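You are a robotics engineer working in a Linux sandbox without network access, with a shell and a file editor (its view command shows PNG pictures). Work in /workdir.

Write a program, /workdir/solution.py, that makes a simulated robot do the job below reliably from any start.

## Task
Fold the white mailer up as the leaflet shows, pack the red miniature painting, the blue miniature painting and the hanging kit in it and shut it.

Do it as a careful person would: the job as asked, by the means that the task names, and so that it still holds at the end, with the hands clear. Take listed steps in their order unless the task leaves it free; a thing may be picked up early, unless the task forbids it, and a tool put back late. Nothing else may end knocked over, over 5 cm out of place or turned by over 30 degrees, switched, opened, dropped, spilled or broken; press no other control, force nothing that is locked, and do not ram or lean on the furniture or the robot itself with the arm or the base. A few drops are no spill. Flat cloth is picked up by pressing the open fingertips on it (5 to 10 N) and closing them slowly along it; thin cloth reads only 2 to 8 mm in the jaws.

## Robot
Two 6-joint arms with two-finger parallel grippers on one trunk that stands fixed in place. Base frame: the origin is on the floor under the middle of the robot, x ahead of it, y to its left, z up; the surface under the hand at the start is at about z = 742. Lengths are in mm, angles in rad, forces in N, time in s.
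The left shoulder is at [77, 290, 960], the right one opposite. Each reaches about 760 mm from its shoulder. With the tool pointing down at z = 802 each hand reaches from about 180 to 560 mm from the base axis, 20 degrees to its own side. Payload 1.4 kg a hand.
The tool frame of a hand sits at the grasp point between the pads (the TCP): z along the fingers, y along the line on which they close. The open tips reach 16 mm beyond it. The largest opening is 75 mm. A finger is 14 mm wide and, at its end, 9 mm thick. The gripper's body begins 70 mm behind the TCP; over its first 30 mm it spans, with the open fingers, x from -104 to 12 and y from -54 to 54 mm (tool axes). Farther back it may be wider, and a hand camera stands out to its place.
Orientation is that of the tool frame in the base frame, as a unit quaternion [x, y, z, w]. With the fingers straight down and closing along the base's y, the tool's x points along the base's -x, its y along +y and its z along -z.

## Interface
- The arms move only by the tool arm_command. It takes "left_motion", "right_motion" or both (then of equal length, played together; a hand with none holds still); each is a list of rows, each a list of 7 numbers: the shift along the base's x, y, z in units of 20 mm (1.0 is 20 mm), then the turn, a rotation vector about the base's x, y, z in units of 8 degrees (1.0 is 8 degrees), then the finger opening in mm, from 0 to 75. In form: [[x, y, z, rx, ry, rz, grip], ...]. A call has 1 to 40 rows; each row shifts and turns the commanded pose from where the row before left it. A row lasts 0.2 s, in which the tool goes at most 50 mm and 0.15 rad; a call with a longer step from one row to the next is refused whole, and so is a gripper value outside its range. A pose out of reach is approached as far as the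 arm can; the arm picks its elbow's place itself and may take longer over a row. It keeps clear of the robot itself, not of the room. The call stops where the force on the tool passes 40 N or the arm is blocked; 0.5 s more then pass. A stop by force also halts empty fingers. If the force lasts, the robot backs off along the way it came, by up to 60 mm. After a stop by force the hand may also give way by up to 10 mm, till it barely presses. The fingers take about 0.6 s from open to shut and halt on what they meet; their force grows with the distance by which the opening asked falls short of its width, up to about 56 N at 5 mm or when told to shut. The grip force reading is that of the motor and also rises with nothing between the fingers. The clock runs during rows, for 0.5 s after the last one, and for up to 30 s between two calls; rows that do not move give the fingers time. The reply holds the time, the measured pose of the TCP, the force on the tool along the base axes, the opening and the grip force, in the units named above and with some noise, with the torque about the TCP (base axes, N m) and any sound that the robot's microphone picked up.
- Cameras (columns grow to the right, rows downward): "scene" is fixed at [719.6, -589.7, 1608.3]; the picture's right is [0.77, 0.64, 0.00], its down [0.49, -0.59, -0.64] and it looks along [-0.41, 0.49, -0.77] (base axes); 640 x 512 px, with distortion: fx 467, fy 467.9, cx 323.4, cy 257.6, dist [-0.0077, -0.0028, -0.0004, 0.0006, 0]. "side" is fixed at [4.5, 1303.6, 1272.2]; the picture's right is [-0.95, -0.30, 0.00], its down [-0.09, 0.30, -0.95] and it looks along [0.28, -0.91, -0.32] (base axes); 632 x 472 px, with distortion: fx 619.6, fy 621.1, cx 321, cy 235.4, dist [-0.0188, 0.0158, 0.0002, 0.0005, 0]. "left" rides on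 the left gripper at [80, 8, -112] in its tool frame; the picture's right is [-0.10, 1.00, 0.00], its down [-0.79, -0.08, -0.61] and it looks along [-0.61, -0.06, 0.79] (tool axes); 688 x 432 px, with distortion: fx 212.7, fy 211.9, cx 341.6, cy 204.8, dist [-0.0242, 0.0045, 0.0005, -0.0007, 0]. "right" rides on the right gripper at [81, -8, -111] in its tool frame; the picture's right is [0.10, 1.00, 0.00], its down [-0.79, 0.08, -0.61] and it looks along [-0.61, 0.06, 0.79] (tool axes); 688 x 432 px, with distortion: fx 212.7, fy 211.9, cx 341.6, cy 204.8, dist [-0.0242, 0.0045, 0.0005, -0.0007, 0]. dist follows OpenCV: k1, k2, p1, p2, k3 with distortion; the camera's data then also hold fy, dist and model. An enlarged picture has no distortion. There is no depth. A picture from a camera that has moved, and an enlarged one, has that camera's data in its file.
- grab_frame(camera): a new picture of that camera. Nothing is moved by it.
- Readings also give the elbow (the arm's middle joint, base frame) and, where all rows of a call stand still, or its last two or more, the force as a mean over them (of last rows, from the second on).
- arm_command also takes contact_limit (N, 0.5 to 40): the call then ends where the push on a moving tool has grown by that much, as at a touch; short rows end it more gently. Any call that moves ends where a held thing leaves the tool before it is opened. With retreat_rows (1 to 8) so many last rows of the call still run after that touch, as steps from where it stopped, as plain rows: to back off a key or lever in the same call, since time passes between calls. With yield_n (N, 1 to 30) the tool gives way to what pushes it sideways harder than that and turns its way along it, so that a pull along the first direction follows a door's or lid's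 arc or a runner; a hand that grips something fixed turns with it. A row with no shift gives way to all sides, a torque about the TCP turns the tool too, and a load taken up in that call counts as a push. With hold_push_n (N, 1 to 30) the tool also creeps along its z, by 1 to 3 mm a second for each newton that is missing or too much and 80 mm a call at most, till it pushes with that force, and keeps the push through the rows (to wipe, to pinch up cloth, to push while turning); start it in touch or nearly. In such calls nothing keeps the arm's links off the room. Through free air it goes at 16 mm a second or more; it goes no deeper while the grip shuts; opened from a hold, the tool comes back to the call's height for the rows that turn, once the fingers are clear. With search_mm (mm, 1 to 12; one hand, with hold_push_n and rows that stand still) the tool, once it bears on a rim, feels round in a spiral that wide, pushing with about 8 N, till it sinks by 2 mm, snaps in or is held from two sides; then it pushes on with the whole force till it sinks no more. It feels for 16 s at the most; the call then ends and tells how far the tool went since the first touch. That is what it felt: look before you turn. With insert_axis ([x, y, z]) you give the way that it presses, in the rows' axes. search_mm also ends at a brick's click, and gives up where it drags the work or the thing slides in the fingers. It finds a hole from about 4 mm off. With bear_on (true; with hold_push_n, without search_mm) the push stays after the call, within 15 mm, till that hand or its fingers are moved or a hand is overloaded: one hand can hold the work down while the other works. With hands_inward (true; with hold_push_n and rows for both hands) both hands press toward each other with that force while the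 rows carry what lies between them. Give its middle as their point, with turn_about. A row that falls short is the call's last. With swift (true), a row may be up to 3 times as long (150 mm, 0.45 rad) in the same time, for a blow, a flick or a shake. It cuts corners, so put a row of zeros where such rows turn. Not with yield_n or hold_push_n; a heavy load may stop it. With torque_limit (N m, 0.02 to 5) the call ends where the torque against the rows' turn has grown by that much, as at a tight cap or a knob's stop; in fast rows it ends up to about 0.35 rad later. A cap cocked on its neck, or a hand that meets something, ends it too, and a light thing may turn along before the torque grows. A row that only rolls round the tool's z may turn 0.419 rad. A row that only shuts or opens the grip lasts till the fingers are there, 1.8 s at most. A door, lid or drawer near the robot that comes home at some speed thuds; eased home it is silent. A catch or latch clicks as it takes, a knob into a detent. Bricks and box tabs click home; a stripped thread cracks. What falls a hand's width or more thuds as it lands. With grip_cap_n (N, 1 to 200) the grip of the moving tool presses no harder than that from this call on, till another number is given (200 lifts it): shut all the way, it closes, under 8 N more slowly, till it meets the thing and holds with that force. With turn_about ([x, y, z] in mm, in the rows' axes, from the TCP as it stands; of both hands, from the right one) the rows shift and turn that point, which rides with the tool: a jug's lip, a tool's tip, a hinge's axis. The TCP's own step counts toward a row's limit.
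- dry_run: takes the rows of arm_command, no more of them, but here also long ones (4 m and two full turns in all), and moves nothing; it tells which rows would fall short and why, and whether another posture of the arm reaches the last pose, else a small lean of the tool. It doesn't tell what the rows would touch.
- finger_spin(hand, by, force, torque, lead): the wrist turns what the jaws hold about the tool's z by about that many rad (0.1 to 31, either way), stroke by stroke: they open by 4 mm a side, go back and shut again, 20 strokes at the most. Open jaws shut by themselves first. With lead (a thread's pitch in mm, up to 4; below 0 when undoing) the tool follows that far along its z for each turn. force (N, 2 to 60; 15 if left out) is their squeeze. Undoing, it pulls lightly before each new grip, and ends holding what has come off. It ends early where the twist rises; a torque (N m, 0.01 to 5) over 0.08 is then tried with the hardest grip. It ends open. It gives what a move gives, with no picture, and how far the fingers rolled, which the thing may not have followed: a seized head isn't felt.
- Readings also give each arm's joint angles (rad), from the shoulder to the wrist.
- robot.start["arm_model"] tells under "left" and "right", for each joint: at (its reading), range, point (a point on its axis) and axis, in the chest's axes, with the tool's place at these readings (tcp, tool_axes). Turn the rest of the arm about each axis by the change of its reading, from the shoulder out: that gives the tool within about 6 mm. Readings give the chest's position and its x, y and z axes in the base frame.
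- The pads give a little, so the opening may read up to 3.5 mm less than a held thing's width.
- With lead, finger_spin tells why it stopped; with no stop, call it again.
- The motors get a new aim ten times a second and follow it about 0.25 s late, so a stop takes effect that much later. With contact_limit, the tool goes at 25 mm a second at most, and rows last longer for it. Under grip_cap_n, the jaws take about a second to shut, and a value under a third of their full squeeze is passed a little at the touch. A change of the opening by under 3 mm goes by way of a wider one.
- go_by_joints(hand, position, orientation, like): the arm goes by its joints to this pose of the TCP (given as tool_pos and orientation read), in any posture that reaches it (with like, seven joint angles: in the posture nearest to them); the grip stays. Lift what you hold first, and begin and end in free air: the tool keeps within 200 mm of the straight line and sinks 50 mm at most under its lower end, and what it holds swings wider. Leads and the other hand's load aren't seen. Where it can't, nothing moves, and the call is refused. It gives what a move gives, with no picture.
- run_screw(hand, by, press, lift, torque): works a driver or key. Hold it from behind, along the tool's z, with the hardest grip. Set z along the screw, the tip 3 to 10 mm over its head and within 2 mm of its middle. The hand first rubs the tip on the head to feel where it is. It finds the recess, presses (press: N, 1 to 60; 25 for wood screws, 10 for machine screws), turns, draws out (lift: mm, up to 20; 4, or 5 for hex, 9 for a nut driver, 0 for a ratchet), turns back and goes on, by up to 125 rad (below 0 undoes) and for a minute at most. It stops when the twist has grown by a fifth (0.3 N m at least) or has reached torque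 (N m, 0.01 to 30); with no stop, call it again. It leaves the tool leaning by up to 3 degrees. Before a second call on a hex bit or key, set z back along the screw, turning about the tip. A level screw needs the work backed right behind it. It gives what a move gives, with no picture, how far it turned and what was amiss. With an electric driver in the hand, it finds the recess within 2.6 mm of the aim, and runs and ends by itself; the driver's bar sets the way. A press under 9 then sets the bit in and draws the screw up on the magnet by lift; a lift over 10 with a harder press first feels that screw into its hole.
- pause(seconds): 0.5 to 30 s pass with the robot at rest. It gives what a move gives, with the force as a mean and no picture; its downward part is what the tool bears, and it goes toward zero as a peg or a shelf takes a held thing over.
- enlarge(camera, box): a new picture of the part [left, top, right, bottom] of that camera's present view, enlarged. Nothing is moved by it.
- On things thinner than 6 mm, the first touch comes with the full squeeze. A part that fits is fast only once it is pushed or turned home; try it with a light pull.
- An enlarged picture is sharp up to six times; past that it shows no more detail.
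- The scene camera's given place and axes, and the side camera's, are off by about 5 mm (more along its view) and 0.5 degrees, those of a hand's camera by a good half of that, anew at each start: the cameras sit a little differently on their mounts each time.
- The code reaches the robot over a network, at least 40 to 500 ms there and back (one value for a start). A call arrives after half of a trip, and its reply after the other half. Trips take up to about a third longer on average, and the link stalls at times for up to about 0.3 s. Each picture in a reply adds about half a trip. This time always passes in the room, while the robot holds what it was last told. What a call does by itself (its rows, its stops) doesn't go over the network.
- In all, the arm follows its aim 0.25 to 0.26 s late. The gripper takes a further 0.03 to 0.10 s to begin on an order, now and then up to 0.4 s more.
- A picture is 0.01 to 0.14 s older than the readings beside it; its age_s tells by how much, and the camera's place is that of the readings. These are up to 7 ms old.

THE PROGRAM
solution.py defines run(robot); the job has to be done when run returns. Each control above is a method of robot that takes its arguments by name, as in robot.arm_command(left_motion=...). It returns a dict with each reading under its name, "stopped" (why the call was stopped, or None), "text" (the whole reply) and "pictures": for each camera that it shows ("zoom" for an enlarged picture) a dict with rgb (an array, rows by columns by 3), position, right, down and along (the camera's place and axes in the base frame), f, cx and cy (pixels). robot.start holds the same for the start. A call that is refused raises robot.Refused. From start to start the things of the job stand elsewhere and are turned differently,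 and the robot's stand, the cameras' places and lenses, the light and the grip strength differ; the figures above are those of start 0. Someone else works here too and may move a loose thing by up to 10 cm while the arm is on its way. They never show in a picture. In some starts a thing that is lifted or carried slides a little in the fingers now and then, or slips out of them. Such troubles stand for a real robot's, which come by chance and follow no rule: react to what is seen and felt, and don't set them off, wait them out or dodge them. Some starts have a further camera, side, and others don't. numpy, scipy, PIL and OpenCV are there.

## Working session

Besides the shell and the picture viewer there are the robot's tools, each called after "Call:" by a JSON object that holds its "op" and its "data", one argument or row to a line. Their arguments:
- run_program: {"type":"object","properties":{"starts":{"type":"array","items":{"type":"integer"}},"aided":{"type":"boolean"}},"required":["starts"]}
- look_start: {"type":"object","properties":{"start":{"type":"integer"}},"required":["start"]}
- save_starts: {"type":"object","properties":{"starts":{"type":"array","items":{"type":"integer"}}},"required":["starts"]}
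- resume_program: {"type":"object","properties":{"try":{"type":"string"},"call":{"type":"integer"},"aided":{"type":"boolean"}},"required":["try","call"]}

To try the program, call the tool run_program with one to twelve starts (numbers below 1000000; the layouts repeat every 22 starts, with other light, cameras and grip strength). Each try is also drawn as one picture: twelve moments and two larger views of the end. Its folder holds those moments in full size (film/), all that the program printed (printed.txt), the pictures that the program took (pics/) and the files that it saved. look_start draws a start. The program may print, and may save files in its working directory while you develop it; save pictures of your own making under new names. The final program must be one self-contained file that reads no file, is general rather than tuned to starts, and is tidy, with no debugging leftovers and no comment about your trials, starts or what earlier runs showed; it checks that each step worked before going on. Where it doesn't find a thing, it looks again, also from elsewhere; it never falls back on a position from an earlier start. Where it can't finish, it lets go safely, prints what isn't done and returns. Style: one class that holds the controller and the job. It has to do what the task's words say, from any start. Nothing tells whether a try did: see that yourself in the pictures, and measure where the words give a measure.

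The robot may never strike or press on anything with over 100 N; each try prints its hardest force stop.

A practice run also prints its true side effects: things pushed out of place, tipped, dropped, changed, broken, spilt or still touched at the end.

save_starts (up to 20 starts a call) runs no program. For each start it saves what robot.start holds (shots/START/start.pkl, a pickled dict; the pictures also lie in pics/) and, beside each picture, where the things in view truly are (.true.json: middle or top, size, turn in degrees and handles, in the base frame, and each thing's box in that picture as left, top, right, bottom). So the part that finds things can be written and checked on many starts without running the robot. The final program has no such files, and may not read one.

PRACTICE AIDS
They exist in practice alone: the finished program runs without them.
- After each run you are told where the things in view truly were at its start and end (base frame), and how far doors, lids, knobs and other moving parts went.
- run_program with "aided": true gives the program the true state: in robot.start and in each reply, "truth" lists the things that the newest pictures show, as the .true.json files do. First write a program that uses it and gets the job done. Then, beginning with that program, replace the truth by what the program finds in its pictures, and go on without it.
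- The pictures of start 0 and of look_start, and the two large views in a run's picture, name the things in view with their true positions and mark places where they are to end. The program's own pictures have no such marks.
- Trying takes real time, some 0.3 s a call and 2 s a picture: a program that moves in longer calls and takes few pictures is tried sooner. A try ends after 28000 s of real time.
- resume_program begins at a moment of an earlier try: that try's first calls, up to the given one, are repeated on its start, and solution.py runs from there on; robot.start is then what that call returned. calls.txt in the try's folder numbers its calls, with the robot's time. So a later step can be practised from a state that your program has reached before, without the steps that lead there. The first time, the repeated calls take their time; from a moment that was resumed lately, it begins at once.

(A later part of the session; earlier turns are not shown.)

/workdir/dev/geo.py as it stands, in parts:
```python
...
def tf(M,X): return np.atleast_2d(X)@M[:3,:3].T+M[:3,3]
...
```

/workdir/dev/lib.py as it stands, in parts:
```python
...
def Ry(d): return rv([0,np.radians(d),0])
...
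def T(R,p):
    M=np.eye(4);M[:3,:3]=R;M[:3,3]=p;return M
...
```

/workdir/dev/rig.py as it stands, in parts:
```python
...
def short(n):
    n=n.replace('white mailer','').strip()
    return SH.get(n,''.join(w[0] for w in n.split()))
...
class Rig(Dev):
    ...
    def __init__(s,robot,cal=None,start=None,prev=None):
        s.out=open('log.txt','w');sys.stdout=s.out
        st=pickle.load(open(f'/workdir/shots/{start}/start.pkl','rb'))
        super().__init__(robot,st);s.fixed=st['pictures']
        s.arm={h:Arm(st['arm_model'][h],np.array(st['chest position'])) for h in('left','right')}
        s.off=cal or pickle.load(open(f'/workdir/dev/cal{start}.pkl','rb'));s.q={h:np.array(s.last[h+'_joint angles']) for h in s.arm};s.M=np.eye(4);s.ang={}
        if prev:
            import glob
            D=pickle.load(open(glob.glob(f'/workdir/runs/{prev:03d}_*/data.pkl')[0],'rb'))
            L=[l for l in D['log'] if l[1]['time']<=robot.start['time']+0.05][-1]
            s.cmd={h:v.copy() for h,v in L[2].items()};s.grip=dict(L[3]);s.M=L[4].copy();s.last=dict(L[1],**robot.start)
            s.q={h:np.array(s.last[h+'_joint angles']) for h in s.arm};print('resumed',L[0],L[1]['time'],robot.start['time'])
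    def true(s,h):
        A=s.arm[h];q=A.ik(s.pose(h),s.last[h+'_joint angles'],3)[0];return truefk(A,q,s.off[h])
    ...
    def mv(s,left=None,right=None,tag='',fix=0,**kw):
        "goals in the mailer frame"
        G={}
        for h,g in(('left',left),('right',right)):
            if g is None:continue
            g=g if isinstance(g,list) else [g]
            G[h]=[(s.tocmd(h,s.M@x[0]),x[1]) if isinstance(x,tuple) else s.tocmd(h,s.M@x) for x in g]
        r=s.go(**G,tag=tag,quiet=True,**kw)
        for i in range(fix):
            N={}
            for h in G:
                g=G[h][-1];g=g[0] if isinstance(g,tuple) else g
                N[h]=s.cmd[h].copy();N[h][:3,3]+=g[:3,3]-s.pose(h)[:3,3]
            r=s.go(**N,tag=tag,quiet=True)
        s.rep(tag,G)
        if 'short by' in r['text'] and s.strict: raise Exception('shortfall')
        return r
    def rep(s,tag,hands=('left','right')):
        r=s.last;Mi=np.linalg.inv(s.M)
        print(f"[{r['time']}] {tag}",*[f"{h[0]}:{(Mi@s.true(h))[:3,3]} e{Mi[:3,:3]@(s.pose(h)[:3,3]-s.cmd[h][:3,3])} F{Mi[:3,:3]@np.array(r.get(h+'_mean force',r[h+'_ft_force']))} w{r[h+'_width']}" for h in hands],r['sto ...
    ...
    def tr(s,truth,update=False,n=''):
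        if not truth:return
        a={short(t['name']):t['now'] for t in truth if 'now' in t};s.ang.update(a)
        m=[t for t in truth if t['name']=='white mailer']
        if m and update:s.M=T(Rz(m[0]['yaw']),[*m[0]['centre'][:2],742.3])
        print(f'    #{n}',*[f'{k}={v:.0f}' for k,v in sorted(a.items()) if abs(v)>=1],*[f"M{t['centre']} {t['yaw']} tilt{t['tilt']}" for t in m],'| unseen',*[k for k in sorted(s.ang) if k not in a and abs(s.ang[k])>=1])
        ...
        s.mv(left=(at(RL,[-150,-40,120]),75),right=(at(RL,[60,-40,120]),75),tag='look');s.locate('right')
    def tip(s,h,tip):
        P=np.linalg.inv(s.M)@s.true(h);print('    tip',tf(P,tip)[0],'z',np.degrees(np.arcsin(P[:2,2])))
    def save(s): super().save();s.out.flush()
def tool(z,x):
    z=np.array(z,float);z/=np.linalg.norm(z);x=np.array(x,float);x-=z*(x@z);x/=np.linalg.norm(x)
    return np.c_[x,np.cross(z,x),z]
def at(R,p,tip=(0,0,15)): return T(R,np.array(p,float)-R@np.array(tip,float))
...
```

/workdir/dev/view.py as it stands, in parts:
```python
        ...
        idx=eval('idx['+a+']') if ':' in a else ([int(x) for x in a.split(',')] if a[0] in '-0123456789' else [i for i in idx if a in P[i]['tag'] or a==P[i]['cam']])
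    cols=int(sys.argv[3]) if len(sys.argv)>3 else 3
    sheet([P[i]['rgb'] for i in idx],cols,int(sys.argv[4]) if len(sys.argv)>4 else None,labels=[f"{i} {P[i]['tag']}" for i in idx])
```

```bash
cd /workdir; python3 - <<'E'
s=open('dev/rig.py').read()
s=s.replace("        s.rep(tag,G)\n","        if tag or r['stopped'] or 'short by' in r['text']: s.rep(tag,G)\n")
s=s.replace("    def tip(s,h,tip):","""    def truth(s,cam):
        p=s.pic(cam);t=p['truth'];m=[x for x in t if x['name']=='white mailer']
        return {short(x['name']):x['now'] for x in t if 'now' in x},(T(Rz(m[0]['yaw']),[*m[0]['centre'][:2],742.3]) if m else None)
    def tipq(s,h,tip):
        P=np.linalg.inv(s.M)@s.true(h);return np.r_[tf(P,tip)[0],np.degrees(np.arcsin(P[:2,2]))]
    def tip(s,h,tip):""")
open('dev/rig.py','w').write(s)
E
cat > solution.py <<'E'
import sys; sys.path.insert(0,'/workdir/dev')
from rig import *
def run(robot):
    d=Rig(robot,None,33); d.tr(robot.start['truth'],True)
    try: job(d)
    finally: d.save()
def job(d):
    R0=tool([0,0,-1],[0,-1,0]); tip=tuple(R0.T@[37.5,0,-16])
    RL=tool([.3,0.05,-1],[0,-1,0])
    d.mv(left=(at(RL,[-40,0,25]),0),right=at(Ry(7)@R0,[252,0,20],tip),fix=1)
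    d.mv(left=at(RL,[-40,0,-45]),step=8)
    for t,pre,st,dt in [(6,20,1.5,0),(6,20,6,0),(6,10,1.5,0),(6,30,1.5,0),(6,14,3,0),(3,20,3,0),(3,12,3,0),(10,20,3,0),(10,12,3,0),(14,20,3,0),(6,20,3,10),(6,20,3,-5),(6,26,6,0)]:
        P=lambda x,z,tt=t:at(Ry(tt)@R0,[x,0,z],tip)
        d.mv(right=[P(254,12),P(252,-5)],step=8)
        d.mv(right=P(244-pre,-5),step=4);a=d.tipq('right',tip)
        d.pic('right',[200,110,360,210],'in')
        d.mv(right=P(244-pre-2,22,t+dt),step=st);b=d.tipq('right',tip)
        ang,M=d.truth('right');d.pic('right',[200,110,360,210],'up')
        print(t,pre,st,dt,'in',a,'up',b,[ang.get(k) for k in('row','rwt','riw')],M[:2,3])
        d.mv(right=P(256,22),step=10);d.M=M
E
```

```text
(no output)
```

Call:
{"op": "run_program", "data": {
  "starts": [33],
  "aided": true
}}

```text
start 33: the program ran to its end; ended at 129 s after 94 calls; force stops 0; side effects: art mailer is still touched; picture: runs/019_start33/film.png
truly, at the start (base frame, mm): white mailer middle [418.0, 12.0, 743.0], turned -104.0 degrees; red miniature painting middle [507.0, 312.0, 750.0], turned -134.0 degrees; white mailer inside top [422.0, 11.0, 745.0], turned -104.0 degrees; blue miniature painting middle [572.0, 193.0, 750.0], turned -17.0 degrees; hanging kit middle [402.0, -290.0, 750.0], turned 173.0 degrees; white mailer right front ear middle [301.0, -78.0, 743.0], turned to -0.0 degrees (shut 90.0, open 0.0); white mailer right outer wall middle [387.0, -114.0, 743.0], turned to -0.0 degrees (shut 90.0, open 0.0); white mailer right wall top middle [377.0, -153.0, 743.0], turned to 0.0 degrees (shut 90.0, open 0.0); white mailer front wall middle [328.0, 34.0, 743.0], turned to 0.0 degrees (shut 90.0, open 0.0); white mailer right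 inner wall middle [368.0, -191.0, 743.0], turned to 0.0 degrees (shut 90.0, open 0.0); white mailer right back ear middle [479.0, -122.0, 743.0], turned to 0.0 degrees (shut 90.0, open 0.0); white mailer back wall middle [508.0, -11.0, 743.0], turned to -0.0 degrees (shut 90.0, open 0.0); white mailer left front ear middle [356.0, 146.0, 743.0], turned to -0.0 degrees (shut 90.0, open 0.0); white mailer left outer wall middle [449.0, 138.0, 743.0], turned to -0.0 degrees (shut 90.0, open 0.0); white mailer right lid wing middle [570.0, -138.0, 743.0], turned to 0.0 degrees (shut 90.0, open 0.0); white mailer left back ear middle [534.0, 102.0, 743.0], turned to 0.0 degrees (shut 90.0, open 0.0)
truly, at the end (base frame, mm): white mailer middle [418.0, 11.0, 743.0], turned -104.0 degrees; red miniature painting middle [507.0, 312.0, 750.0], turned -134.0 degrees; white mailer inside top [422.0, 10.0, 745.0], turned -104.0 degrees; blue miniature painting middle [572.0, 193.0, 750.0], turned -17.0 degrees; hanging kit middle [402.0, -290.0, 750.0], turned 173.0 degrees; white mailer right inner wall middle [368.0, -192.0, 745.0], turned to 0.9 degrees (shut 90.0, open 0.0); white mailer right wall top middle [377.0, -154.0, 744.0], turned to 0.7 degrees (shut 90.0, open 0.0); white mailer left outer wall middle [450.0, 137.0, 744.0], turned to 0.1 degrees (shut 90.0, open 0.0); white mailer right outer wall middle [387.0, -115.0, 744.0], turned to 0.1 degrees (shut 90.0, open 0.0); white mailer back wall middle [509.0, -12.0, 743.0], turned to 0.0 degrees (shut 90.0, open 0.0); white mailer front wall middle [329.0, 33.0, 744.0], turned to 0.1 degrees (shut 90.0, open 0.0); white mailer left back ear middle [535.0, 100.0, 744.0], turned to 0.0 degrees (shut 90.0, open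 0.0); white mailer left front ear middle [358.0, 145.0, 744.0], turned to 0.0 degrees (shut 90.0, open 0.0); white mailer left wall top middle [460.0, 175.0, 744.0], turned to -0.0 degrees (shut 90.0, open 0.0); white mailer right back ear middle [479.0, -123.0, 744.0], turned to 0.0 degrees (shut 90.0, open 0.0); white mailer right front ear middle [302.0, -79.0, 744.0], turned to -0.0 degrees (shut 90.0, open 0.0)
truly, parts that move: white mailer right front ear turns from 90 (shut) to 0 (open) degrees: -0 at the start, -0 to -0 on the way, -0 at the end; white mailer right outer wall turns from 90 (shut) to 0 (open) degrees: -0 at the start, -0 to 4.2 on the way, 0.1 at the end; white mailer right wall top turns from 90 (shut) to 0 (open) degrees: 0 at the start, -0.2 to 2.8 on the way, 0.7 at the end; white mailer front wall turns from 90 (shut) to 0 (open) degrees: 0 at the start, 0 to 0.1 on the way, 0.1 at the end; white mailer right inner wall turns from 90 (shut) to 0 (open) degrees: 0 at the start, 0 to 2.5 on the way, 0.9 at the end; white mailer right back ear turns from 90 (shut) to 0 (open) degrees: 0 at the start, 0 to 0 on the way, 0 at the end; white mailer back wall turns from 90 (shut) to 0 (open) degrees: -0 at the start, -0 to -0 on the way, 0 at the end; white mailer left front ear turns from 90 (shut) to 0 (open) degrees: -0 at the start, -0 to -0 on the way, 0 at the end
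```

```bash
cd /workdir; ./v 0,2,3,5,15,17,21,23 4 450
```

```text
/workdir/runs/019_start33
    # M[418.0, 12.0, 743.0] -104.0 tilt0 | unseen
6 20 1.5 0 in [241.9  -0.9   0.6  -2.8  -0.4] up [240.4  -0.8  17.   -2.7  -0.6] [3.8, 2.4, 2.2] [418.  12.]
6 20 6 0 in [244.4  -0.8   0.4  -2.1  -0.3] up [240.3  -1.9  16.9  -2.6  -0.6] [4.1, 2.8, 2.5] [418.  12.]
6 10 1.5 0 in [247.6  -0.8   0.7  -3.4  -0.1] up [241.3  -0.9  16.1  -4.5  -0.3] [4.2, 2.1, 1.8] [418.  11.]
6 30 1.5 0 in [240.4  -3.    0.5  -1.9  -0.7] up [239.3  -2.9  15.9  -1.   -0.5] [3.3, 2.7, 2.4] [418.  11.]
6 14 3 0 in [248.4  -1.4   0.2  -2.4  -0.2] up [240.6  -3.6  15.4  -3.8  -0.7] [3.9, 1.9, 1.6] [418.  11.]
3 20 3 0 in [241.   -1.3   1.3  -1.   -0.6] up [239.7  -1.4  15.9   0.2  -0.4] [3.4, 2.4, 2.2] [418.  11.]
3 12 3 0 in [241.9   1.    0.8  -1.6  -0. ] up [236.    0.9  16.4  -2.1   0. ] [0.0, 1.1, 1.2] [418.  11.]
10 20 3 0 in [249.    0.8   0.9  -5.1   0. ] up [239.7  -2.2  15.   -6.6  -0.4] [3.9, 2.5, 2.2] [418.  11.]
10 12 3 0 in [252.2   1.9   0.9  -6.1  -0.1] up [240.6  -2.6  15.1  -7.9  -0.4] [3.9, 2.0, 1.7] [418.  11.]
14 20 3 0 in [248.2   1.6   1.9  -9.4   0.3] up [240.2  -0.9  14.  -10.   -0.2] [3.3, 2.1, 1.8] [418.  11.]
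6 20 3 10 in [240.8  -0.7   0.4  -2.4  -0.2] up [240.3  -0.5  14.2 -11.7  -0.3] [2.8, 2.4, 2.1] [418.  11.]
6 20 3 -5 in [242.5   1.5   0.4  -2.3   0. ] up [239.9   0.7  15.7   2.2  -0. ] [3.3, 2.6, 2.3] [418.  11.]
6 26 6 0 in [240.8   1.5   0.2  -2.   -0.4] up [239.7   1.5  15.8  -1.7  -0.2] [3.6, 2.6, 2.3] [418.  11.]
```

View /tmp/v.png

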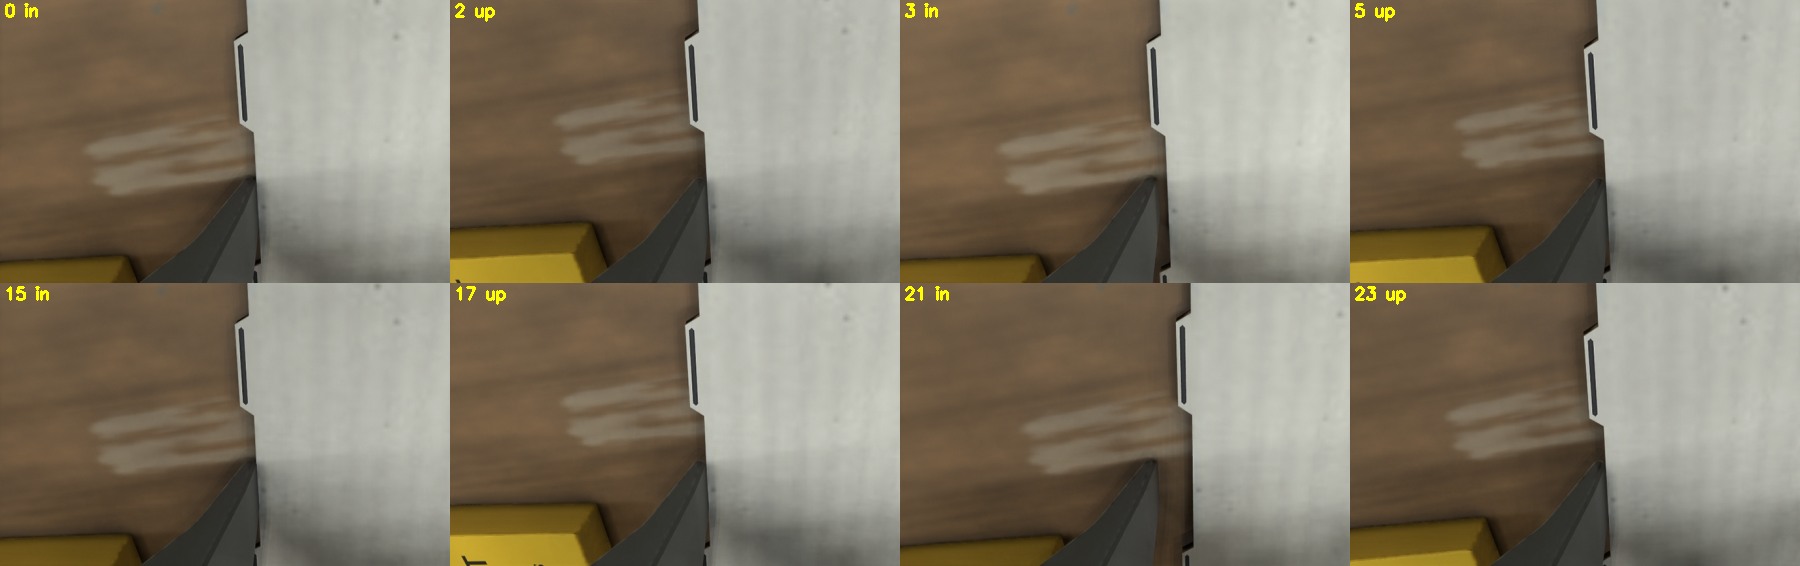

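```bash
cd /workdir; cat > solution.py <<'E'
import sys; sys.path.insert(0,'/workdir/dev')
from rig import *
def run(robot):
    d=Rig(robot,None,33); d.tr(robot.start['truth'],True)
    try: job(d)
    finally: d.save()
def job(d):
    R0=tool([0,0,-1],[0,-1,0]); tip=tuple(R0.T@[37.5,0,-16])
    RL=tool([.3,0.05,-1],[0,-1,0])
    d.mv(left=(at(RL,[-40,0,25]),0),right=at(Ry(7)@R0,[252,0,20],tip),fix=1)
    d.mv(left=at(RL,[-40,0,-45]),step=8)
    A=lambda ang:[ang.get(k) for k in('row','rwt','riw')]
    for pre,k in [(16,0.5),(12,1.0)]:
        t=6
        P=lambda x,z,tt=t:at(Ry(tt)@R0,[x,0,z],tip)
        d.mv(right=[P(254,12),P(252,-5)],step=8)
        d.mv(right=P(244-pre,-5),step=4)
        d.mv(right=P(244-pre-2,22),step=4)
        for i in range(14):
            b=d.tipq('right',tip);ang,M=d.truth('right');print(b,A(ang))
            a=sum(x or 0 for x in A(ang))
            if a<3 or a>150:break
            al=np.radians(a);u=np.array([np.cos(al),np.sin(al)]);n=np.array([-u[1],u[0]])
            p=b[[0,2]]-pre*u+n*14+[0,3]
            d.mv(right=P(*p,6+min(35,k*a)),step=4,turn=.03)
        d.pic('right',[200,110,360,210],'up')
        d.mv(right=P(270,60),step=10);ang,M=d.truth('right');print('rel',A(ang));d.r.pause(seconds=5);ang,M=d.truth('right');print('rel',A(ang));d.M=M
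E
```

```text
(no output)
```

Call:
{"op": "run_program", "data": {
  "starts": [33],
  "aided": true
}}

```text
start 33: the program ran to its end; ended at 42 s after 25 calls; force stops 0; side effects: art mailer is still touched; picture: runs/020_start33/film.png
truly, at the start (base frame, mm): white mailer middle [418.0, 12.0, 743.0], turned -104.0 degrees; red miniature painting middle [507.0, 312.0, 750.0], turned -134.0 degrees; white mailer inside top [422.0, 11.0, 745.0], turned -104.0 degrees; blue miniature painting middle [572.0, 193.0, 750.0], turned -17.0 degrees; hanging kit middle [402.0, -290.0, 750.0], turned 173.0 degrees; white mailer right front ear middle [301.0, -78.0, 743.0], turned to -0.0 degrees (shut 90.0, open 0.0); white mailer right outer wall middle [387.0, -114.0, 743.0], turned to -0.0 degrees (shut 90.0, open 0.0); white mailer right wall top middle [377.0, -153.0, 743.0], turned to 0.0 degrees (shut 90.0, open 0.0); white mailer front wall middle [328.0, 34.0, 743.0], turned to 0.0 degrees (shut 90.0, open 0.0); white mailer right inner wall middle [368.0, -191.0, 743.0], turned to 0.0 degrees (shut 90.0, open 0.0); white mailer right back ear middle [479.0, -122.0, 743.0], turned to 0.0 degrees (shut 90.0, open 0.0); white mailer back wall middle [508.0, -11.0, 743.0], turned to -0.0 degrees (shut 90.0, open 0.0); white mailer left front ear middle [356.0, 146.0, 743.0], turned to -0.0 degrees (shut 90.0, open 0.0); white mailer left outer wall middle [449.0, 138.0, 743.0], turned to -0.0 degrees (shut 90.0, open 0.0); white mailer right lid wing middle [570.0, -138.0, 743.0], turned to 0.0 degrees (shut 90.0, open 0.0); white mailer left back ear middle [534.0, 102.0, 743.0], turned to 0.0 degrees (shut 90.0, open 0.0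)
truly, at the end (base frame, mm): white mailer middle [418.0, 11.0, 743.0], turned -104.0 degrees; red miniature painting middle [507.0, 312.0, 750.0], turned -134.0 degrees; white mailer inside top [422.0, 10.0, 745.0], turned -104.0 degrees; blue miniature painting middle [572.0, 193.0, 750.0], turned -17.0 degrees; hanging kit middle [402.0, -290.0, 750.0], turned 173.0 degrees; white mailer right inner wall middle [368.0, -192.0, 745.0], turned to 1.1 degrees (shut 90.0, open 0.0); white mailer left outer wall middle [449.0, 138.0, 743.0], turned to 0.0 degrees (shut 90.0, open 0.0); white mailer right wall top middle [377.0, -154.0, 744.0], turned to 1.0 degrees (shut 90.0, open 0.0); white mailer back wall middle [508.0, -11.0, 743.0], turned to 0.0 degrees (shut 90.0, open 0.0); white mailer front wall middle [328.0, 34.0, 743.0], turned to 0.0 degrees (shut 90.0, open 0.0); white mailer left back ear middle [535.0, 101.0, 744.0], turned to 0.0 degrees (shut 90.0, open 0.0); white mailer left front ear middle [357.0, 145.0, 744.0], turned to 0.0 degrees (shut 90.0, open 0.0); white mailer left wall top middle [459.0, 176.0, 744.0], turned to -0.0 degrees (shut 90.0, open 0.0); white mailer right outer wall middle [387.0, -115.0, 743.0], turned to -0.0 degrees (shut 90.0, open 0.0); white mailer left inner wall middle [468.0, 214.0, 744.0], turned to -0.0 degrees (shut 90.0, open 0.0); white mailer right back ear middle [479.0, -123.0, 744.0], turned to 0.0 degrees (shut 90.0, open 0.0)
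truly, parts that move: white mailer right front ear turns from 90 (shut) to 0 (open) degrees: -0 at the start, -0 to -0 on the way, 0 at the end; white mailer right outer wall turns from 90 (shut) to 0 (open) degrees: -0 at the start, -0 to 6.2 on the way, -0 at the end; white mailer right wall top turns from 90 (shut) to 0 (open) degrees: 0 at the start, -0.3 to 5.5 on the way, 1 at the end; white mailer front wall turns from 90 (shut) to 0 (open) degrees: 0 at the start, 0 to 0 on the way, 0 at the end; white mailer right inner wall turns from 90 (shut) to 0 (open) degrees: 0 at the start, -0.2 to 5.2 on the way, 1.1 at the end; white mailer right back ear turns from 90 (shut) to 0 (open) degrees: 0 at the start, 0 to 0 on the way, 0 at the end; white mailer back wall turns from 90 (shut) to 0 (open) degrees: -0 at the start, -0 to -0 on the way, 0 at the end; white mailer left front ear turns from 90 (shut) to 0 (open) degrees: -0 at the start, -0 to -0 on the way, 0 at the end
```

```bash
cd /workdir; ./v 1:9 4 450
```

```text
/workdir/runs/020_start33
    # M[418.0, 12.0, 743.0] -104.0 tilt0 | unseen
[240.2  -1.6  19.6  -3.4  -0.4] [4.4, 2.8, 2.5]
[238.1  -1.4  30.9  -7.4  -0. ] [6.2, 5.5, 5.2]
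[226.   -0.8  39.8 -13.3  -0.3] [0.2, -0.3, -0.2]
rel [0.2, -0.3, -0.2]
rel [0.2, -0.3, -0.2]
[238.4   1.   17.8  -5.1  -0.1] [-0.0, 1.0, 1.1]
rel [-0.0, 1.0, 1.1]
rel [-0.0, 1.0, 1.1]
```

View /tmp/v.png

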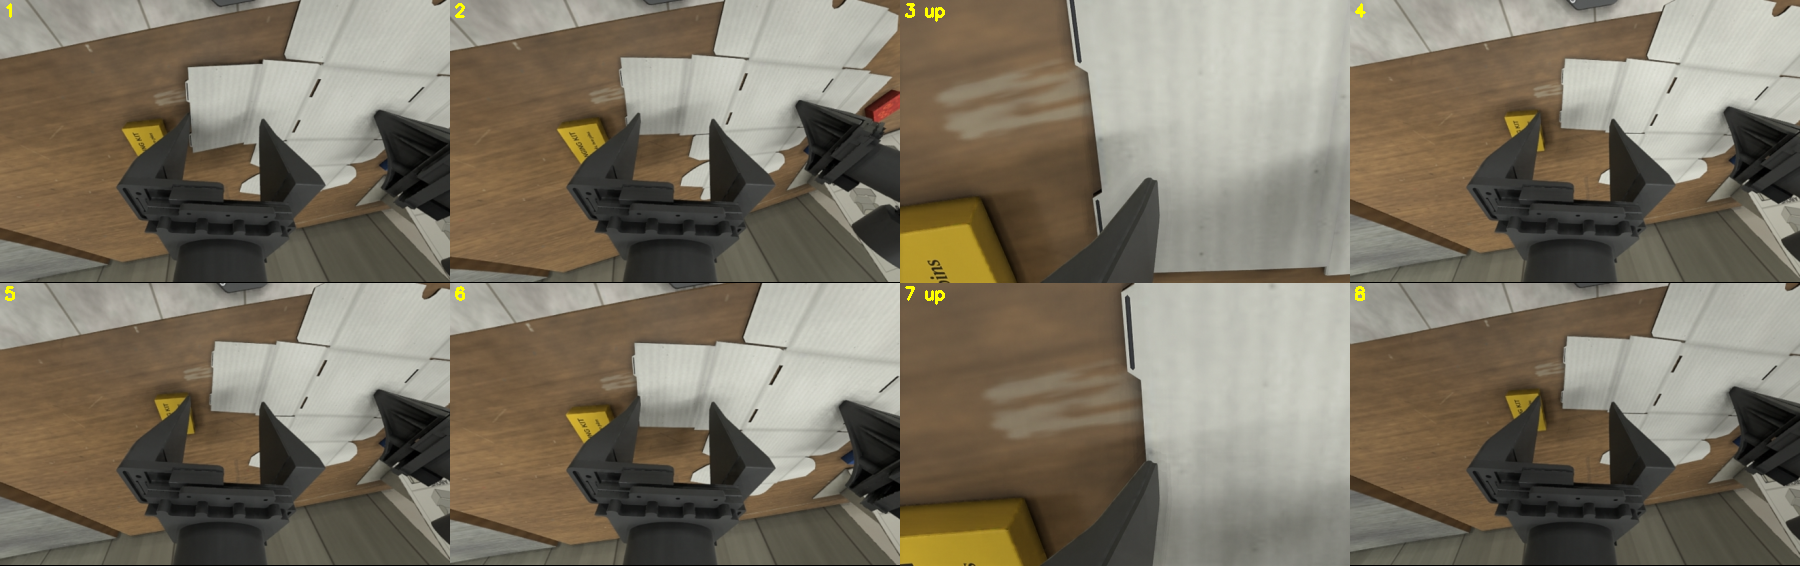

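```bash
cd /workdir; cat > solution.py <<'E'
import sys; sys.path.insert(0,'/workdir/dev')
from rig import *
def run(robot):
    d=Rig(robot,None,33); d.tr(robot.start['truth'],True)
    try: job(d)
    finally: d.save()
def job(d):
    R0=tool([0,0,-1],[0,-1,0]); tipA=tuple(R0.T@[-46,0,-16]);tipB=tuple(R0.T@[37.5,0,-16])
    A=lambda ang:[ang.get(k) for k in('row','rwt','riw')]
    def rep(tag):
        ang,M=d.truth('right');r=d.last
        print(tag,d.tipq('right',tipA),'w',r['right_width'],r['right_finger_force'],np.array(r['right_ft_force']),A(ang),M[:2,3] if M is not None else '');return M
    P=lambda t,z=-45,x=164:at(Ry(t)@R0,[x,0,z],tipA)
    d.mv(right=(P(0,20),75),fix=1)
    d.mv(right=P(0,0),step=6);rep('touch')
    d.mv(right=P(-1),step=8);rep('press')
    d.mv(right=(P(-1),60),grip_cap_n=8);rep('close')
    for t in (6,12,20,30,45):
        d.mv(right=P(-t),turn=.03);rep(t)
    d.mv(right=(P(-45),75));rep('open')
    d.mv(right=[P(-45,0),P(-45,60,130)]);rep('up');d.r.pause(seconds=10);rep('wait')
E
```

```text
(no output)
```

Call:
{"op": "run_program", "data": {
  "starts": [33],
  "aided": true
}}

```text
start 33: the program crashed; ended at 21 s after 16 calls; force stops 0; side effects: art mailer right side is still touched; art mailer right roll is still touched; art mailer right inner is still touched; picture: runs/021_start33/film.png
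truly, at the start (base frame, mm): white mailer middle [418.0, 12.0, 743.0], turned -104.0 degrees; red miniature painting middle [507.0, 312.0, 750.0], turned -134.0 degrees; white mailer inside top [422.0, 11.0, 745.0], turned -104.0 degrees; blue miniature painting middle [572.0, 193.0, 750.0], turned -17.0 degrees; hanging kit middle [402.0, -290.0, 750.0], turned 173.0 degrees; white mailer right front ear middle [301.0, -78.0, 743.0], turned to -0.0 degrees (shut 90.0, open 0.0); white mailer right outer wall middle [387.0, -114.0, 743.0], turned to -0.0 degrees (shut 90.0, open 0.0); white mailer right wall top middle [377.0, -153.0, 743.0], turned to 0.0 degrees (shut 90.0, open 0.0); white mailer front wall middle [328.0, 34.0, 743.0], turned to 0.0 degrees (shut 90.0, open 0.0); white mailer right inner wall middle [368.0, -191.0, 743.0], turned to 0.0 degrees (shut 90.0, open 0.0); white mailer right back ear middle [479.0, -122.0, 743.0], turned to 0.0 degrees (shut 90.0, open 0.0); white mailer back wall middle [508.0, -11.0, 743.0], turned to -0.0 degrees (shut 90.0, open 0.0); white mailer left front ear middle [356.0, 146.0, 743.0], turned to -0.0 degrees (shut 90.0, open 0.0); white mailer left outer wall middle [449.0, 138.0, 743.0], turned to -0.0 degrees (shut 90.0, open 0.0); white mailer right lid wing middle [570.0, -138.0, 743.0], turned to 0.0 degrees (shut 90.0, open 0.0); white mailer left back ear middle [534.0, 102.0, 743.0], turned to 0.0 degrees (shut 90.0, open 0.0)
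truly, at the end (base frame, mm): white mailer middle [418.0, 12.0, 744.0], turned -104.0 degrees; red miniature painting middle [507.0, 312.0, 750.0], turned -134.0 degrees; white mailer inside top [421.0, 11.0, 745.0], turned -104.0 degrees; blue miniature painting middle [572.0, 193.0, 750.0], turned -17.0 degrees; hanging kit middle [402.0, -290.0, 750.0], turned 173.0 degrees; white mailer right inner wall middle [369.0, -185.0, 764.0], turned to 19.0 degrees (shut 90.0, open 0.0); white mailer right wall top middle [377.0, -153.0, 744.0], turned to 13.7 degrees (shut 90.0, open 0.0); white mailer right outer wall middle [387.0, -114.0, 743.0], turned to -0.1 degrees (shut 90.0, open 0.0); white mailer right back ear middle [479.0, -122.0, 743.0], turned to 0.0 degrees (shut 90.0, open 0.0); white mailer right front ear middle [301.0, -78.0, 744.0], turned to -0.0 degrees (shut 90.0, open 0.0); white mailer right lid wing middle [570.0, -138.0, 743.0], turned to 0.0 degrees (shut 90.0, open 0.0); white mailer back wall middle [508.0, -10.0, 743.0], turned to 0.0 degrees (shut 90.0, open 0.0); white mailer front wall middle [328.0, 34.0, 744.0], turned to -0.0 degrees (shut 90.0, open 0.0); white mailer lid middle [597.0, -32.0, 744.0], turned to -0.0 degrees (shut 90.0, open 0.0); white mailer left back ear middle [534.0, 102.0, 744.0], turned to 0.0 degrees (shut 90.0, open 0.0); white mailer left front ear middle [356.0, 146.0, 744.0], turned to -0.0 degrees (shut 90.0, open 0.0)
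truly, parts that move: white mailer right front ear turns from 90 (shut) to 0 (open) degrees: -0 at the start, -0 to -0 on the way, -0 at the end; white mailer right outer wall turns from 90 (shut) to 0 (open) degrees: -0 at the start, -0.1 to -0 on the way, -0.1 at the end; white mailer right wall top turns from 90 (shut) to 0 (open) degrees: 0 at the start, 0 to 13.7 on the way, 13.7 at the end; white mailer front wall turns from 90 (shut) to 0 (open) degrees: 0 at the start, 0 to 0 on the way, -0 at the end; white mailer right inner wall turns from 90 (shut) to 0 (open) degrees: 0 at the start, 0 to 19 on the way, 19 at the end; white mailer right back ear turns from 90 (shut) to 0 (open) degrees: 0 at the start, 0 to 0 on the way, 0 at the end; white mailer back wall turns from 90 (shut) to 0 (open) degrees: -0 at the start, -0 to -0 on the way, 0 at the end; white mailer left front ear turns from 90 (shut) to 0 (open) degrees: -0 at the start, -0 to -0 on the way, -0 at the end
Traceback (most recent call last):
  File "solution.py", line 5, in run
    try: job(d)
         ~~~^^^
  File "solution.py", line 19, in job
    d.mv(right=P(-t),turn=.03);rep(t)
    ~~~~^^^^^^^^^^^^^^^^^^^^^^
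  File "/workdir/dev/rig.py", line 44, in mv
    G[h]=[(s.tocmd(h,s.M@x[0]),x[1]) if isinstance(x,tuple) else s.tocmd(h,s.M@x) for x in g]
                                                                 ~~~~~~~^^^^^^^^^
  File "/workdir/dev/rig.py", line 36, in tocmd
    if e>1: raise Exception(f'IK short {h} {e:.1f} {q} {G}')
            ^^^^^^^^^^^^^^^^^^^^^^^^^^^^^^^^^^^^^^^^^^^^^^^^
Exception: IK short right 7.1 [0.5 1.3 0.  0.9 1.5 2.1 0.9] [[  -1.     0.2   -0.2  373.2]
 [   0.2    0.7   -0.7 -167.7]
 [   0.    -0.7   -0.7  741.1]
 [   0.     0.     0.     1. ]]
```

```bash
cd /workdir; ./v 1,2,3,5,6,7,8,9 4 450
```

```text
/workdir/runs/021_start33
    # M[418.0, 12.0, 743.0] -104.0 tilt0 | unseen
touch [163.1   0.3   3.   -0.2  -0.2] w 75.3 0.1 [-1.1  0.5  0.9] [-0.0, 0.0, 0.0] [418.  12.]
press [162.2   0.    1.6  -1.   -1.9] w 74.4 0.1 [-6.  -6.6 26.6] [-0.1, 0.1, 0.0] [418.  12.]
close [161.1   0.    1.8  -1.1  -2. ] w 71.4 10.2 [-1.8 -5.5 26.5] [-0.0, 0.0, 0.1] [418.  12.]
6 [161.   -0.1   0.9   3.7  -2.4] w 71.1 9.0 [-2.6 -4.8 24.1] [-0.1, 0.8, 4.3] [418.  12.]
12 [161.2   0.1   0.   10.2  -2.1] w 71.0 8.3 [-4.4 -4.5 22.1] [-0.1, 3.5, 8.3] [418.  12.]
20 [160.9  -0.2  -0.3  18.7  -1. ] w 71.0 7.4 [-3.4 -3.9 20.7] [-0.1, 8.6, 12.4] [418.  12.]
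30 [160.9   0.   -0.9  29.8  -0.8] w 70.4 4.4 [-0.9 -1.6 17. ] [-0.1, 13.7, 19.0] [418.  12.]Traceback (most recent call last):
  File "/workdir/dev/view.py", line 21, in <module>
    sheet([P[i]['rgb'] for i in idx],cols,int(sys.argv[4]) if len(sys.argv)>4 else None,labels=[f"{i} {P[i]['tag']}" for i in idx])
           ~^^^
IndexError: list index out of range
```

View /tmp/v.png

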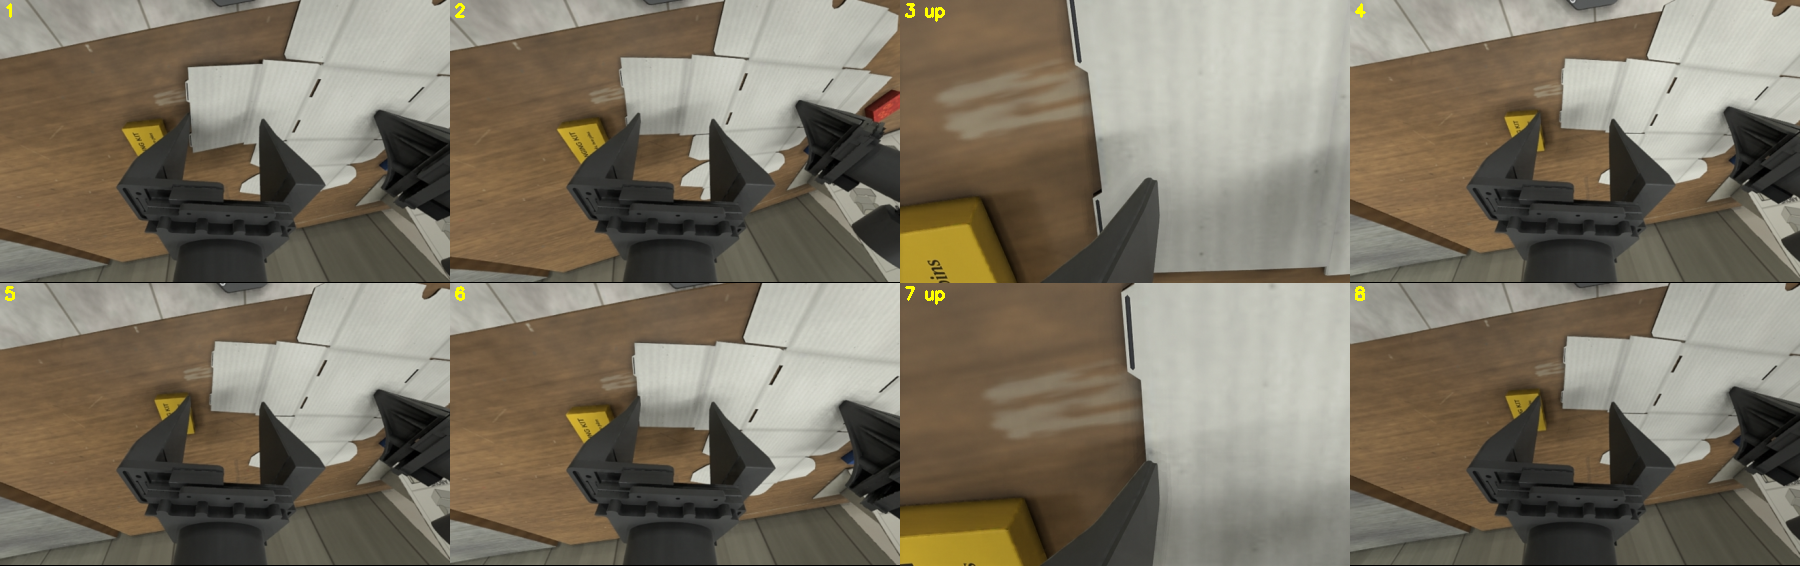

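```bash
cd /workdir; sed -i 's/^python3 \/workdir/rm -f \/tmp\/v.png; python3 \/workdir/' v; sed -i "s/    cols=int(sys.argv\[3\])/    idx=[i for i in idx if i<len(P)]\n    cols=int(sys.argv[3])/" dev/view.py
cat > solution.py <<'E'
import sys; sys.path.insert(0,'/workdir/dev')
from rig import *
def run(robot):
    d=Rig(robot,None,33,21); d.strict=False
    try: job(d)
    finally: d.save()
def job(d):
    R0=tool([0,0,-1],[0,-1,0]); tipA=tuple(R0.T@[-46,0,-16]);tipB=tuple(R0.T@[37.5,0,-16])
    A=lambda ang:[ang.get(k) for k in('row','rwt','riw')]
    def rep(tag):
        ang,M=d.truth('right');r=d.last
        print(tag,d.tipq('right',tipA),'w',r['right_width'],r['right_finger_force'],np.array(r['right_ft_force']),A(ang),M[:2,3] if M is not None else '');return M
    P=lambda t,z=-45,x=164:at(Ry(t)@R0,[x,0,z],tipA)
    d.mv(right=(P(-30),75));rep('open');d.r.pause(seconds=5);rep('wait')
    d.mv(right=P(-2),turn=.08);rep('level')
    d.mv(right=(P(-2),0),grip_cap_n=8);rep('close')
    d.mv(right=(P(-30),0),turn=.05);rep('tilt')
    d.mv(right=(P(-2),0),turn=.05);rep('level')
    d.mv(right=(P(-2),0),grip_cap_n=30);rep('close')
    d.mv(right=(P(-2),75));rep('open');d.r.pause(seconds=5);rep('wait')
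E
```

```text
(no output)
```

Call:
{"op": "resume_program", "data": {
  "try": "021_start33",
  "call": 16,
  "aided": true
}}

```text
start 33: the program ran to its end; ended at 51 s after 18 calls; force stops 0; side effects: art mailer right side is still touched; art mailer right roll is still touched; picture: runs/022_start33/film.png
truly, at the start (base frame, mm): white mailer middle [418.0, 12.0, 743.0], turned -104.0 degrees; red miniature painting middle [507.0, 312.0, 750.0], turned -134.0 degrees; white mailer inside top [422.0, 11.0, 745.0], turned -104.0 degrees; blue miniature painting middle [572.0, 193.0, 750.0], turned -17.0 degrees; hanging kit middle [402.0, -290.0, 750.0], turned 173.0 degrees; white mailer right front ear middle [301.0, -78.0, 743.0], turned to -0.0 degrees (shut 90.0, open 0.0); white mailer right outer wall middle [387.0, -114.0, 743.0], turned to -0.0 degrees (shut 90.0, open 0.0); white mailer right wall top middle [377.0, -153.0, 743.0], turned to 0.0 degrees (shut 90.0, open 0.0); white mailer front wall middle [328.0, 34.0, 743.0], turned to 0.0 degrees (shut 90.0, open 0.0); white mailer right inner wall middle [368.0, -191.0, 743.0], turned to 0.0 degrees (shut 90.0, open 0.0); white mailer right back ear middle [479.0, -122.0, 743.0], turned to 0.0 degrees (shut 90.0, open 0.0); white mailer back wall middle [508.0, -11.0, 743.0], turned to -0.0 degrees (shut 90.0, open 0.0); white mailer left front ear middle [356.0, 146.0, 743.0], turned to -0.0 degrees (shut 90.0, open 0.0); white mailer left outer wall middle [449.0, 138.0, 743.0], turned to -0.0 degrees (shut 90.0, open 0.0); white mailer right lid wing middle [570.0, -138.0, 743.0], turned to 0.0 degrees (shut 90.0, open 0.0); white mailer left back ear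 middle [534.0, 102.0, 743.0], turned to 0.0 degrees (shut 90.0, open 0.0)
truly, at the end (base frame, mm): white mailer middle [410.0, -10.0, 744.0], turned -103.0 degrees; red miniature painting middle [507.0, 312.0, 750.0], turned -134.0 degrees; white mailer inside top [414.0, -11.0, 745.0], turned -103.0 degrees; blue miniature painting middle [572.0, 193.0, 750.0], turned -17.0 degrees; hanging kit middle [402.0, -290.0, 750.0], turned 173.0 degrees; white mailer right inner wall middle [364.0, -214.0, 746.0], turned to 3.6 degrees (shut 90.0, open 0.0); white mailer right wall top middle [372.0, -176.0, 743.0], turned to 1.0 degrees (shut 90.0, open 0.0); white mailer right outer wall middle [381.0, -137.0, 743.0], turned to -0.1 degrees (shut 90.0, open 0.0); white mailer right back ear middle [474.0, -143.0, 744.0], turned to 0.0 degrees (shut 90.0, open 0.0); white mailer right front ear middle [295.0, -102.0, 744.0], turned to 0.0 degrees (shut 90.0, open 0.0); white mailer right lid wing middle [565.0, -158.0, 744.0], turned to 0.0 degrees (shut 90.0, open 0.0); white mailer back wall middle [501.0, -31.0, 743.0], turned to -0.0 degrees (shut 90.0, open 0.0); white mailer front wall middle [320.0, 10.0, 744.0], turned to 0.0 degrees (shut 90.0, open 0.0); white mailer lid middle [590.0, -52.0, 743.0], turned to 0.0 degrees (shut 90.0, open 0.0); white mailer left back ear middle [525.0, 81.0, 744.0], turned to 0.0 degrees (shut 90.0, open 0.0); white mailer left front ear middle [347.0, 122.0, 744.0], turned to 0.0 degrees (shut 90.0, open 0.0)
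truly, parts that move: white mailer right front ear turns from 90 (shut) to 0 (open) degrees: -0 at the start, -0 to -0 on the way, 0 at the end; white mailer right outer wall turns from 90 (shut) to 0 (open) degrees: -0 at the start, -0.1 to -0 on the way, -0.1 at the end; white mailer right wall top turns from 90 (shut) to 0 (open) degrees: 0 at the start, 0 to 13.6 on the way, 1 at the end; white mailer front wall turns from 90 (shut) to 0 (open) degrees: 0 at the start, 0 to 0 on the way, 0 at the end; white mailer right inner wall turns from 90 (shut) to 0 (open) degrees: 0 at the start, 0 to 18.7 on the way, 3.6 at the end; white mailer right back ear turns from 90 (shut) to 0 (open) degrees: 0 at the start, 0 to 0 on the way, 0 at the end; white mailer back wall turns from 90 (shut) to 0 (open) degrees: -0 at the start, -0 to -0 on the way, -0 at the end; white mailer left front ear turns from 90 (shut) to 0 (open) degrees: -0 at the start, -0 to -0 on the way, 0 at the end
```

```bash
cd /workdir; ./v 0,2,3,4,5,6,7,8 4 450
```

```text
/workdir/runs/022_start33
resumed  18.7 20.9
open [164.    0.5   0.   40.2   0.3] w 74.4 0.0 [-3.5 -1.3 15.3] [-0.1, 0.7, 2.7] [417.  12.]
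wait [164.    0.5   0.   40.2   0.3] w 74.4 0.0 [-3.5 -1.3 15.3] [-0.1, 0.7, 2.7] [417.  12.]
level [162.3  -0.3   0.5  12.3  -0.8] w 74.3 0.0 [ 1.4 -2.4 22.5] [-0.1, 0.8, 2.7] [417.  12.]
close [132.1   2.4  -2.7   6.   -0.5] w 0.0 14.0 [ 0.   3.2 19. ] [-0.1, 0.4, 3.5] [418.   8.]
tilt [159.    1.2 -21.7  39.3   0.2] w 0.0 13.5 [-5.2 -2.5  8.6] [-0.0, 0.5, 3.5] [411. -10.]
level [151.3   1.2  -6.1  10.8  -0.1] w 0.0 13.4 [ 1.2  2.5 19.6] [-0.1, 0.6, 3.5] [410. -11.]
close [151.4   1.1  -6.2  10.8  -0.1] w 0.0 14.2 [ 1.1  3.5 20.2] [-0.1, 0.6, 3.5] [410. -11.]
open [184.9   0.5   0.2  16.9  -0.3] w 73.8 0.2 [-0.2 -5.2 24.2] [-0.1, 1.0, 3.5] [410. -10.]
wait [184.9   0.5   0.2  16.9  -0.3] w 73.8 0.2 [-0.2 -5.2 24.2] [-0.1, 1.0, 3.6] [410. -10.]
```

View /tmp/v.png

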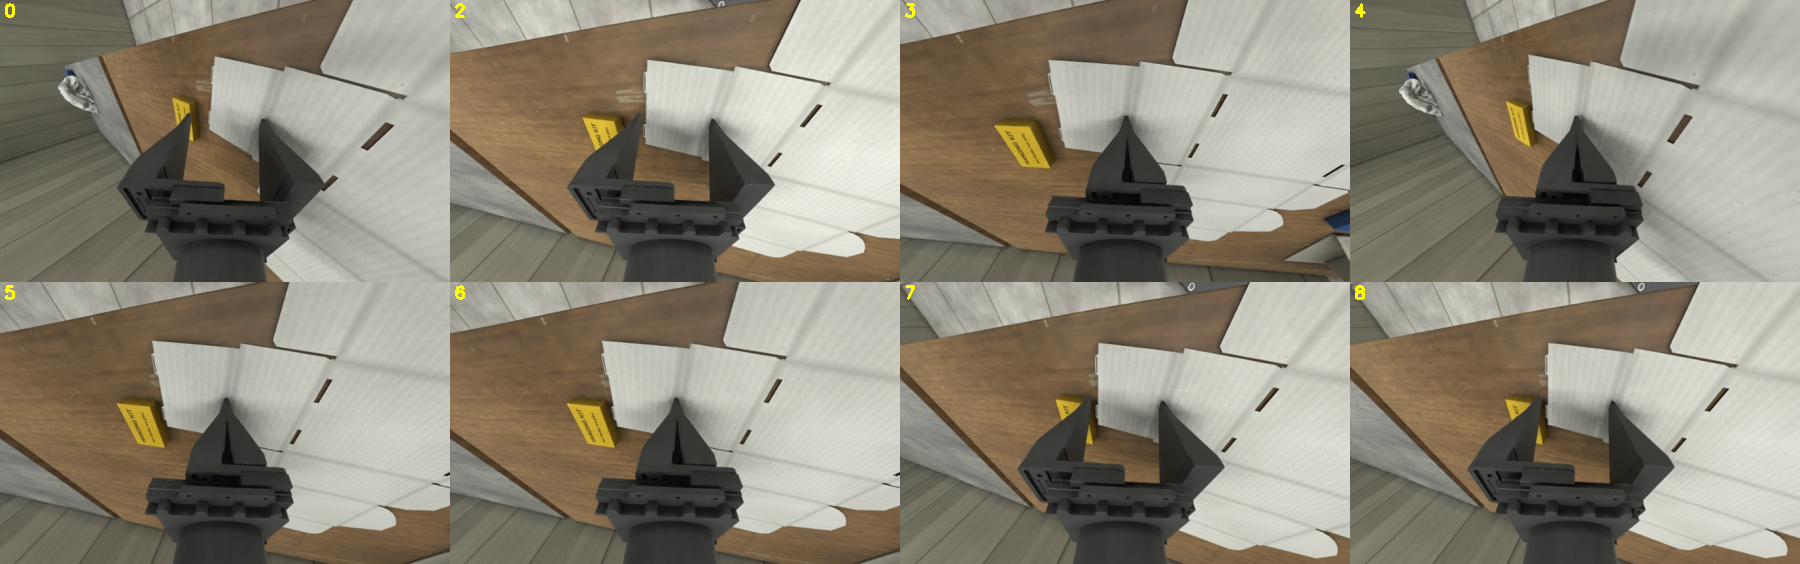

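```bash
cd /workdir; python3 - <<'E'
s=open('dev/rig.py').read()
s=s.replace("L=[l for l in D['log'] if l[1]['time']<=robot.start['time']+0.05][-1]","L=min(D['log'],key=lambda l:abs(l[1]['time']-robot.start['time'])*.3+sum(np.linalg.norm(np.subtract(l[1][h+'_tool_pos'],robot.start.get(h+'_tool_pos',l[1][h+'_tool_pos']))) for h in s.arm))")
open('dev/rig.py','w').write(s)
E
cat > solution.py <<'E'
import sys; sys.path.insert(0,'/workdir/dev')
from rig import *
def run(robot):
    d=Rig(robot,None,33); d.tr(robot.start['truth'],True)
    try: job(d)
    finally: d.save()
def job(d):
    R0=tool([0,0,-1],[0,-1,0]); tipA=tuple(R0.T@[-46,0,-16]);tipB=tuple(R0.T@[37.5,0,-16])
    A=lambda ang:[ang.get(k) for k in('row','rwt','riw')]
    def rep(tag,tip=tipB):
        ang,M=d.truth('right');r=d.last
        print(tag,d.tipq('right',tip),'w',r['right_width'],np.array(r['right_ft_force']),A(ang),M[:2,3] if M is not None else '');return M
    P=lambda t,z=-45,x=164:at(Ry(t)@R0,[x,0,z],tipA)
    RL=tool([.3,0.05,-1],[0,-1,0])
    d.mv(right=(P(0,20),75),fix=1)
    d.mv(right=P(0,0),step=6);d.mv(right=P(-1),step=8)
    d.mv(right=(P(-1),60),grip_cap_n=10)
    d.mv(right=P(-38),turn=.05);rep('tilt')
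    d.mv(right=(P(-38),75),grip_cap_n=200);rep('open')
    d.mv(right=[P(-38,10),P(-20,30)],step=8);d.M=rep('up')
    Q=lambda x,z,t,tip=tipB:at(Ry(t)@R0,[x,0,z],tip)
    d.mv(left=(at(RL,[-40,0,25]),0),right=Q(254,15,12),fix=1)
    d.mv(left=at(RL,[-40,0,-45]),right=Q(252,-3,12),step=8);rep('down')
    d.mv(right=Q(228,-3,12),step=4);rep('in')
    d.mv(right=Q(226,25,12),step=4);rep('lift')
    d.mv(right=Q(220,30,45),step=4,turn=.04);rep('tilt')
    d.mv(right=Q(195,55,50),step=4,turn=.04);rep('in')
    C=lambda a,r=128:Q(93.5+r*np.cos(np.radians(a)),1+r*np.sin(np.radians(a)),90-a,(0,0,0))
    d.mv(right=[(C(35),75),(C(35),0)],step=6);rep('pinch')
    a0=35
    for a in (60,90,105,120):
        d.mv(right=[(C(x),0) for x in np.linspace(a0,a,4)],step=10);rep(a)
        d.mv(right=[(C(a),75),C(a-15)]);rep('open');a0=a-20
E
```

```text
(no output)
```

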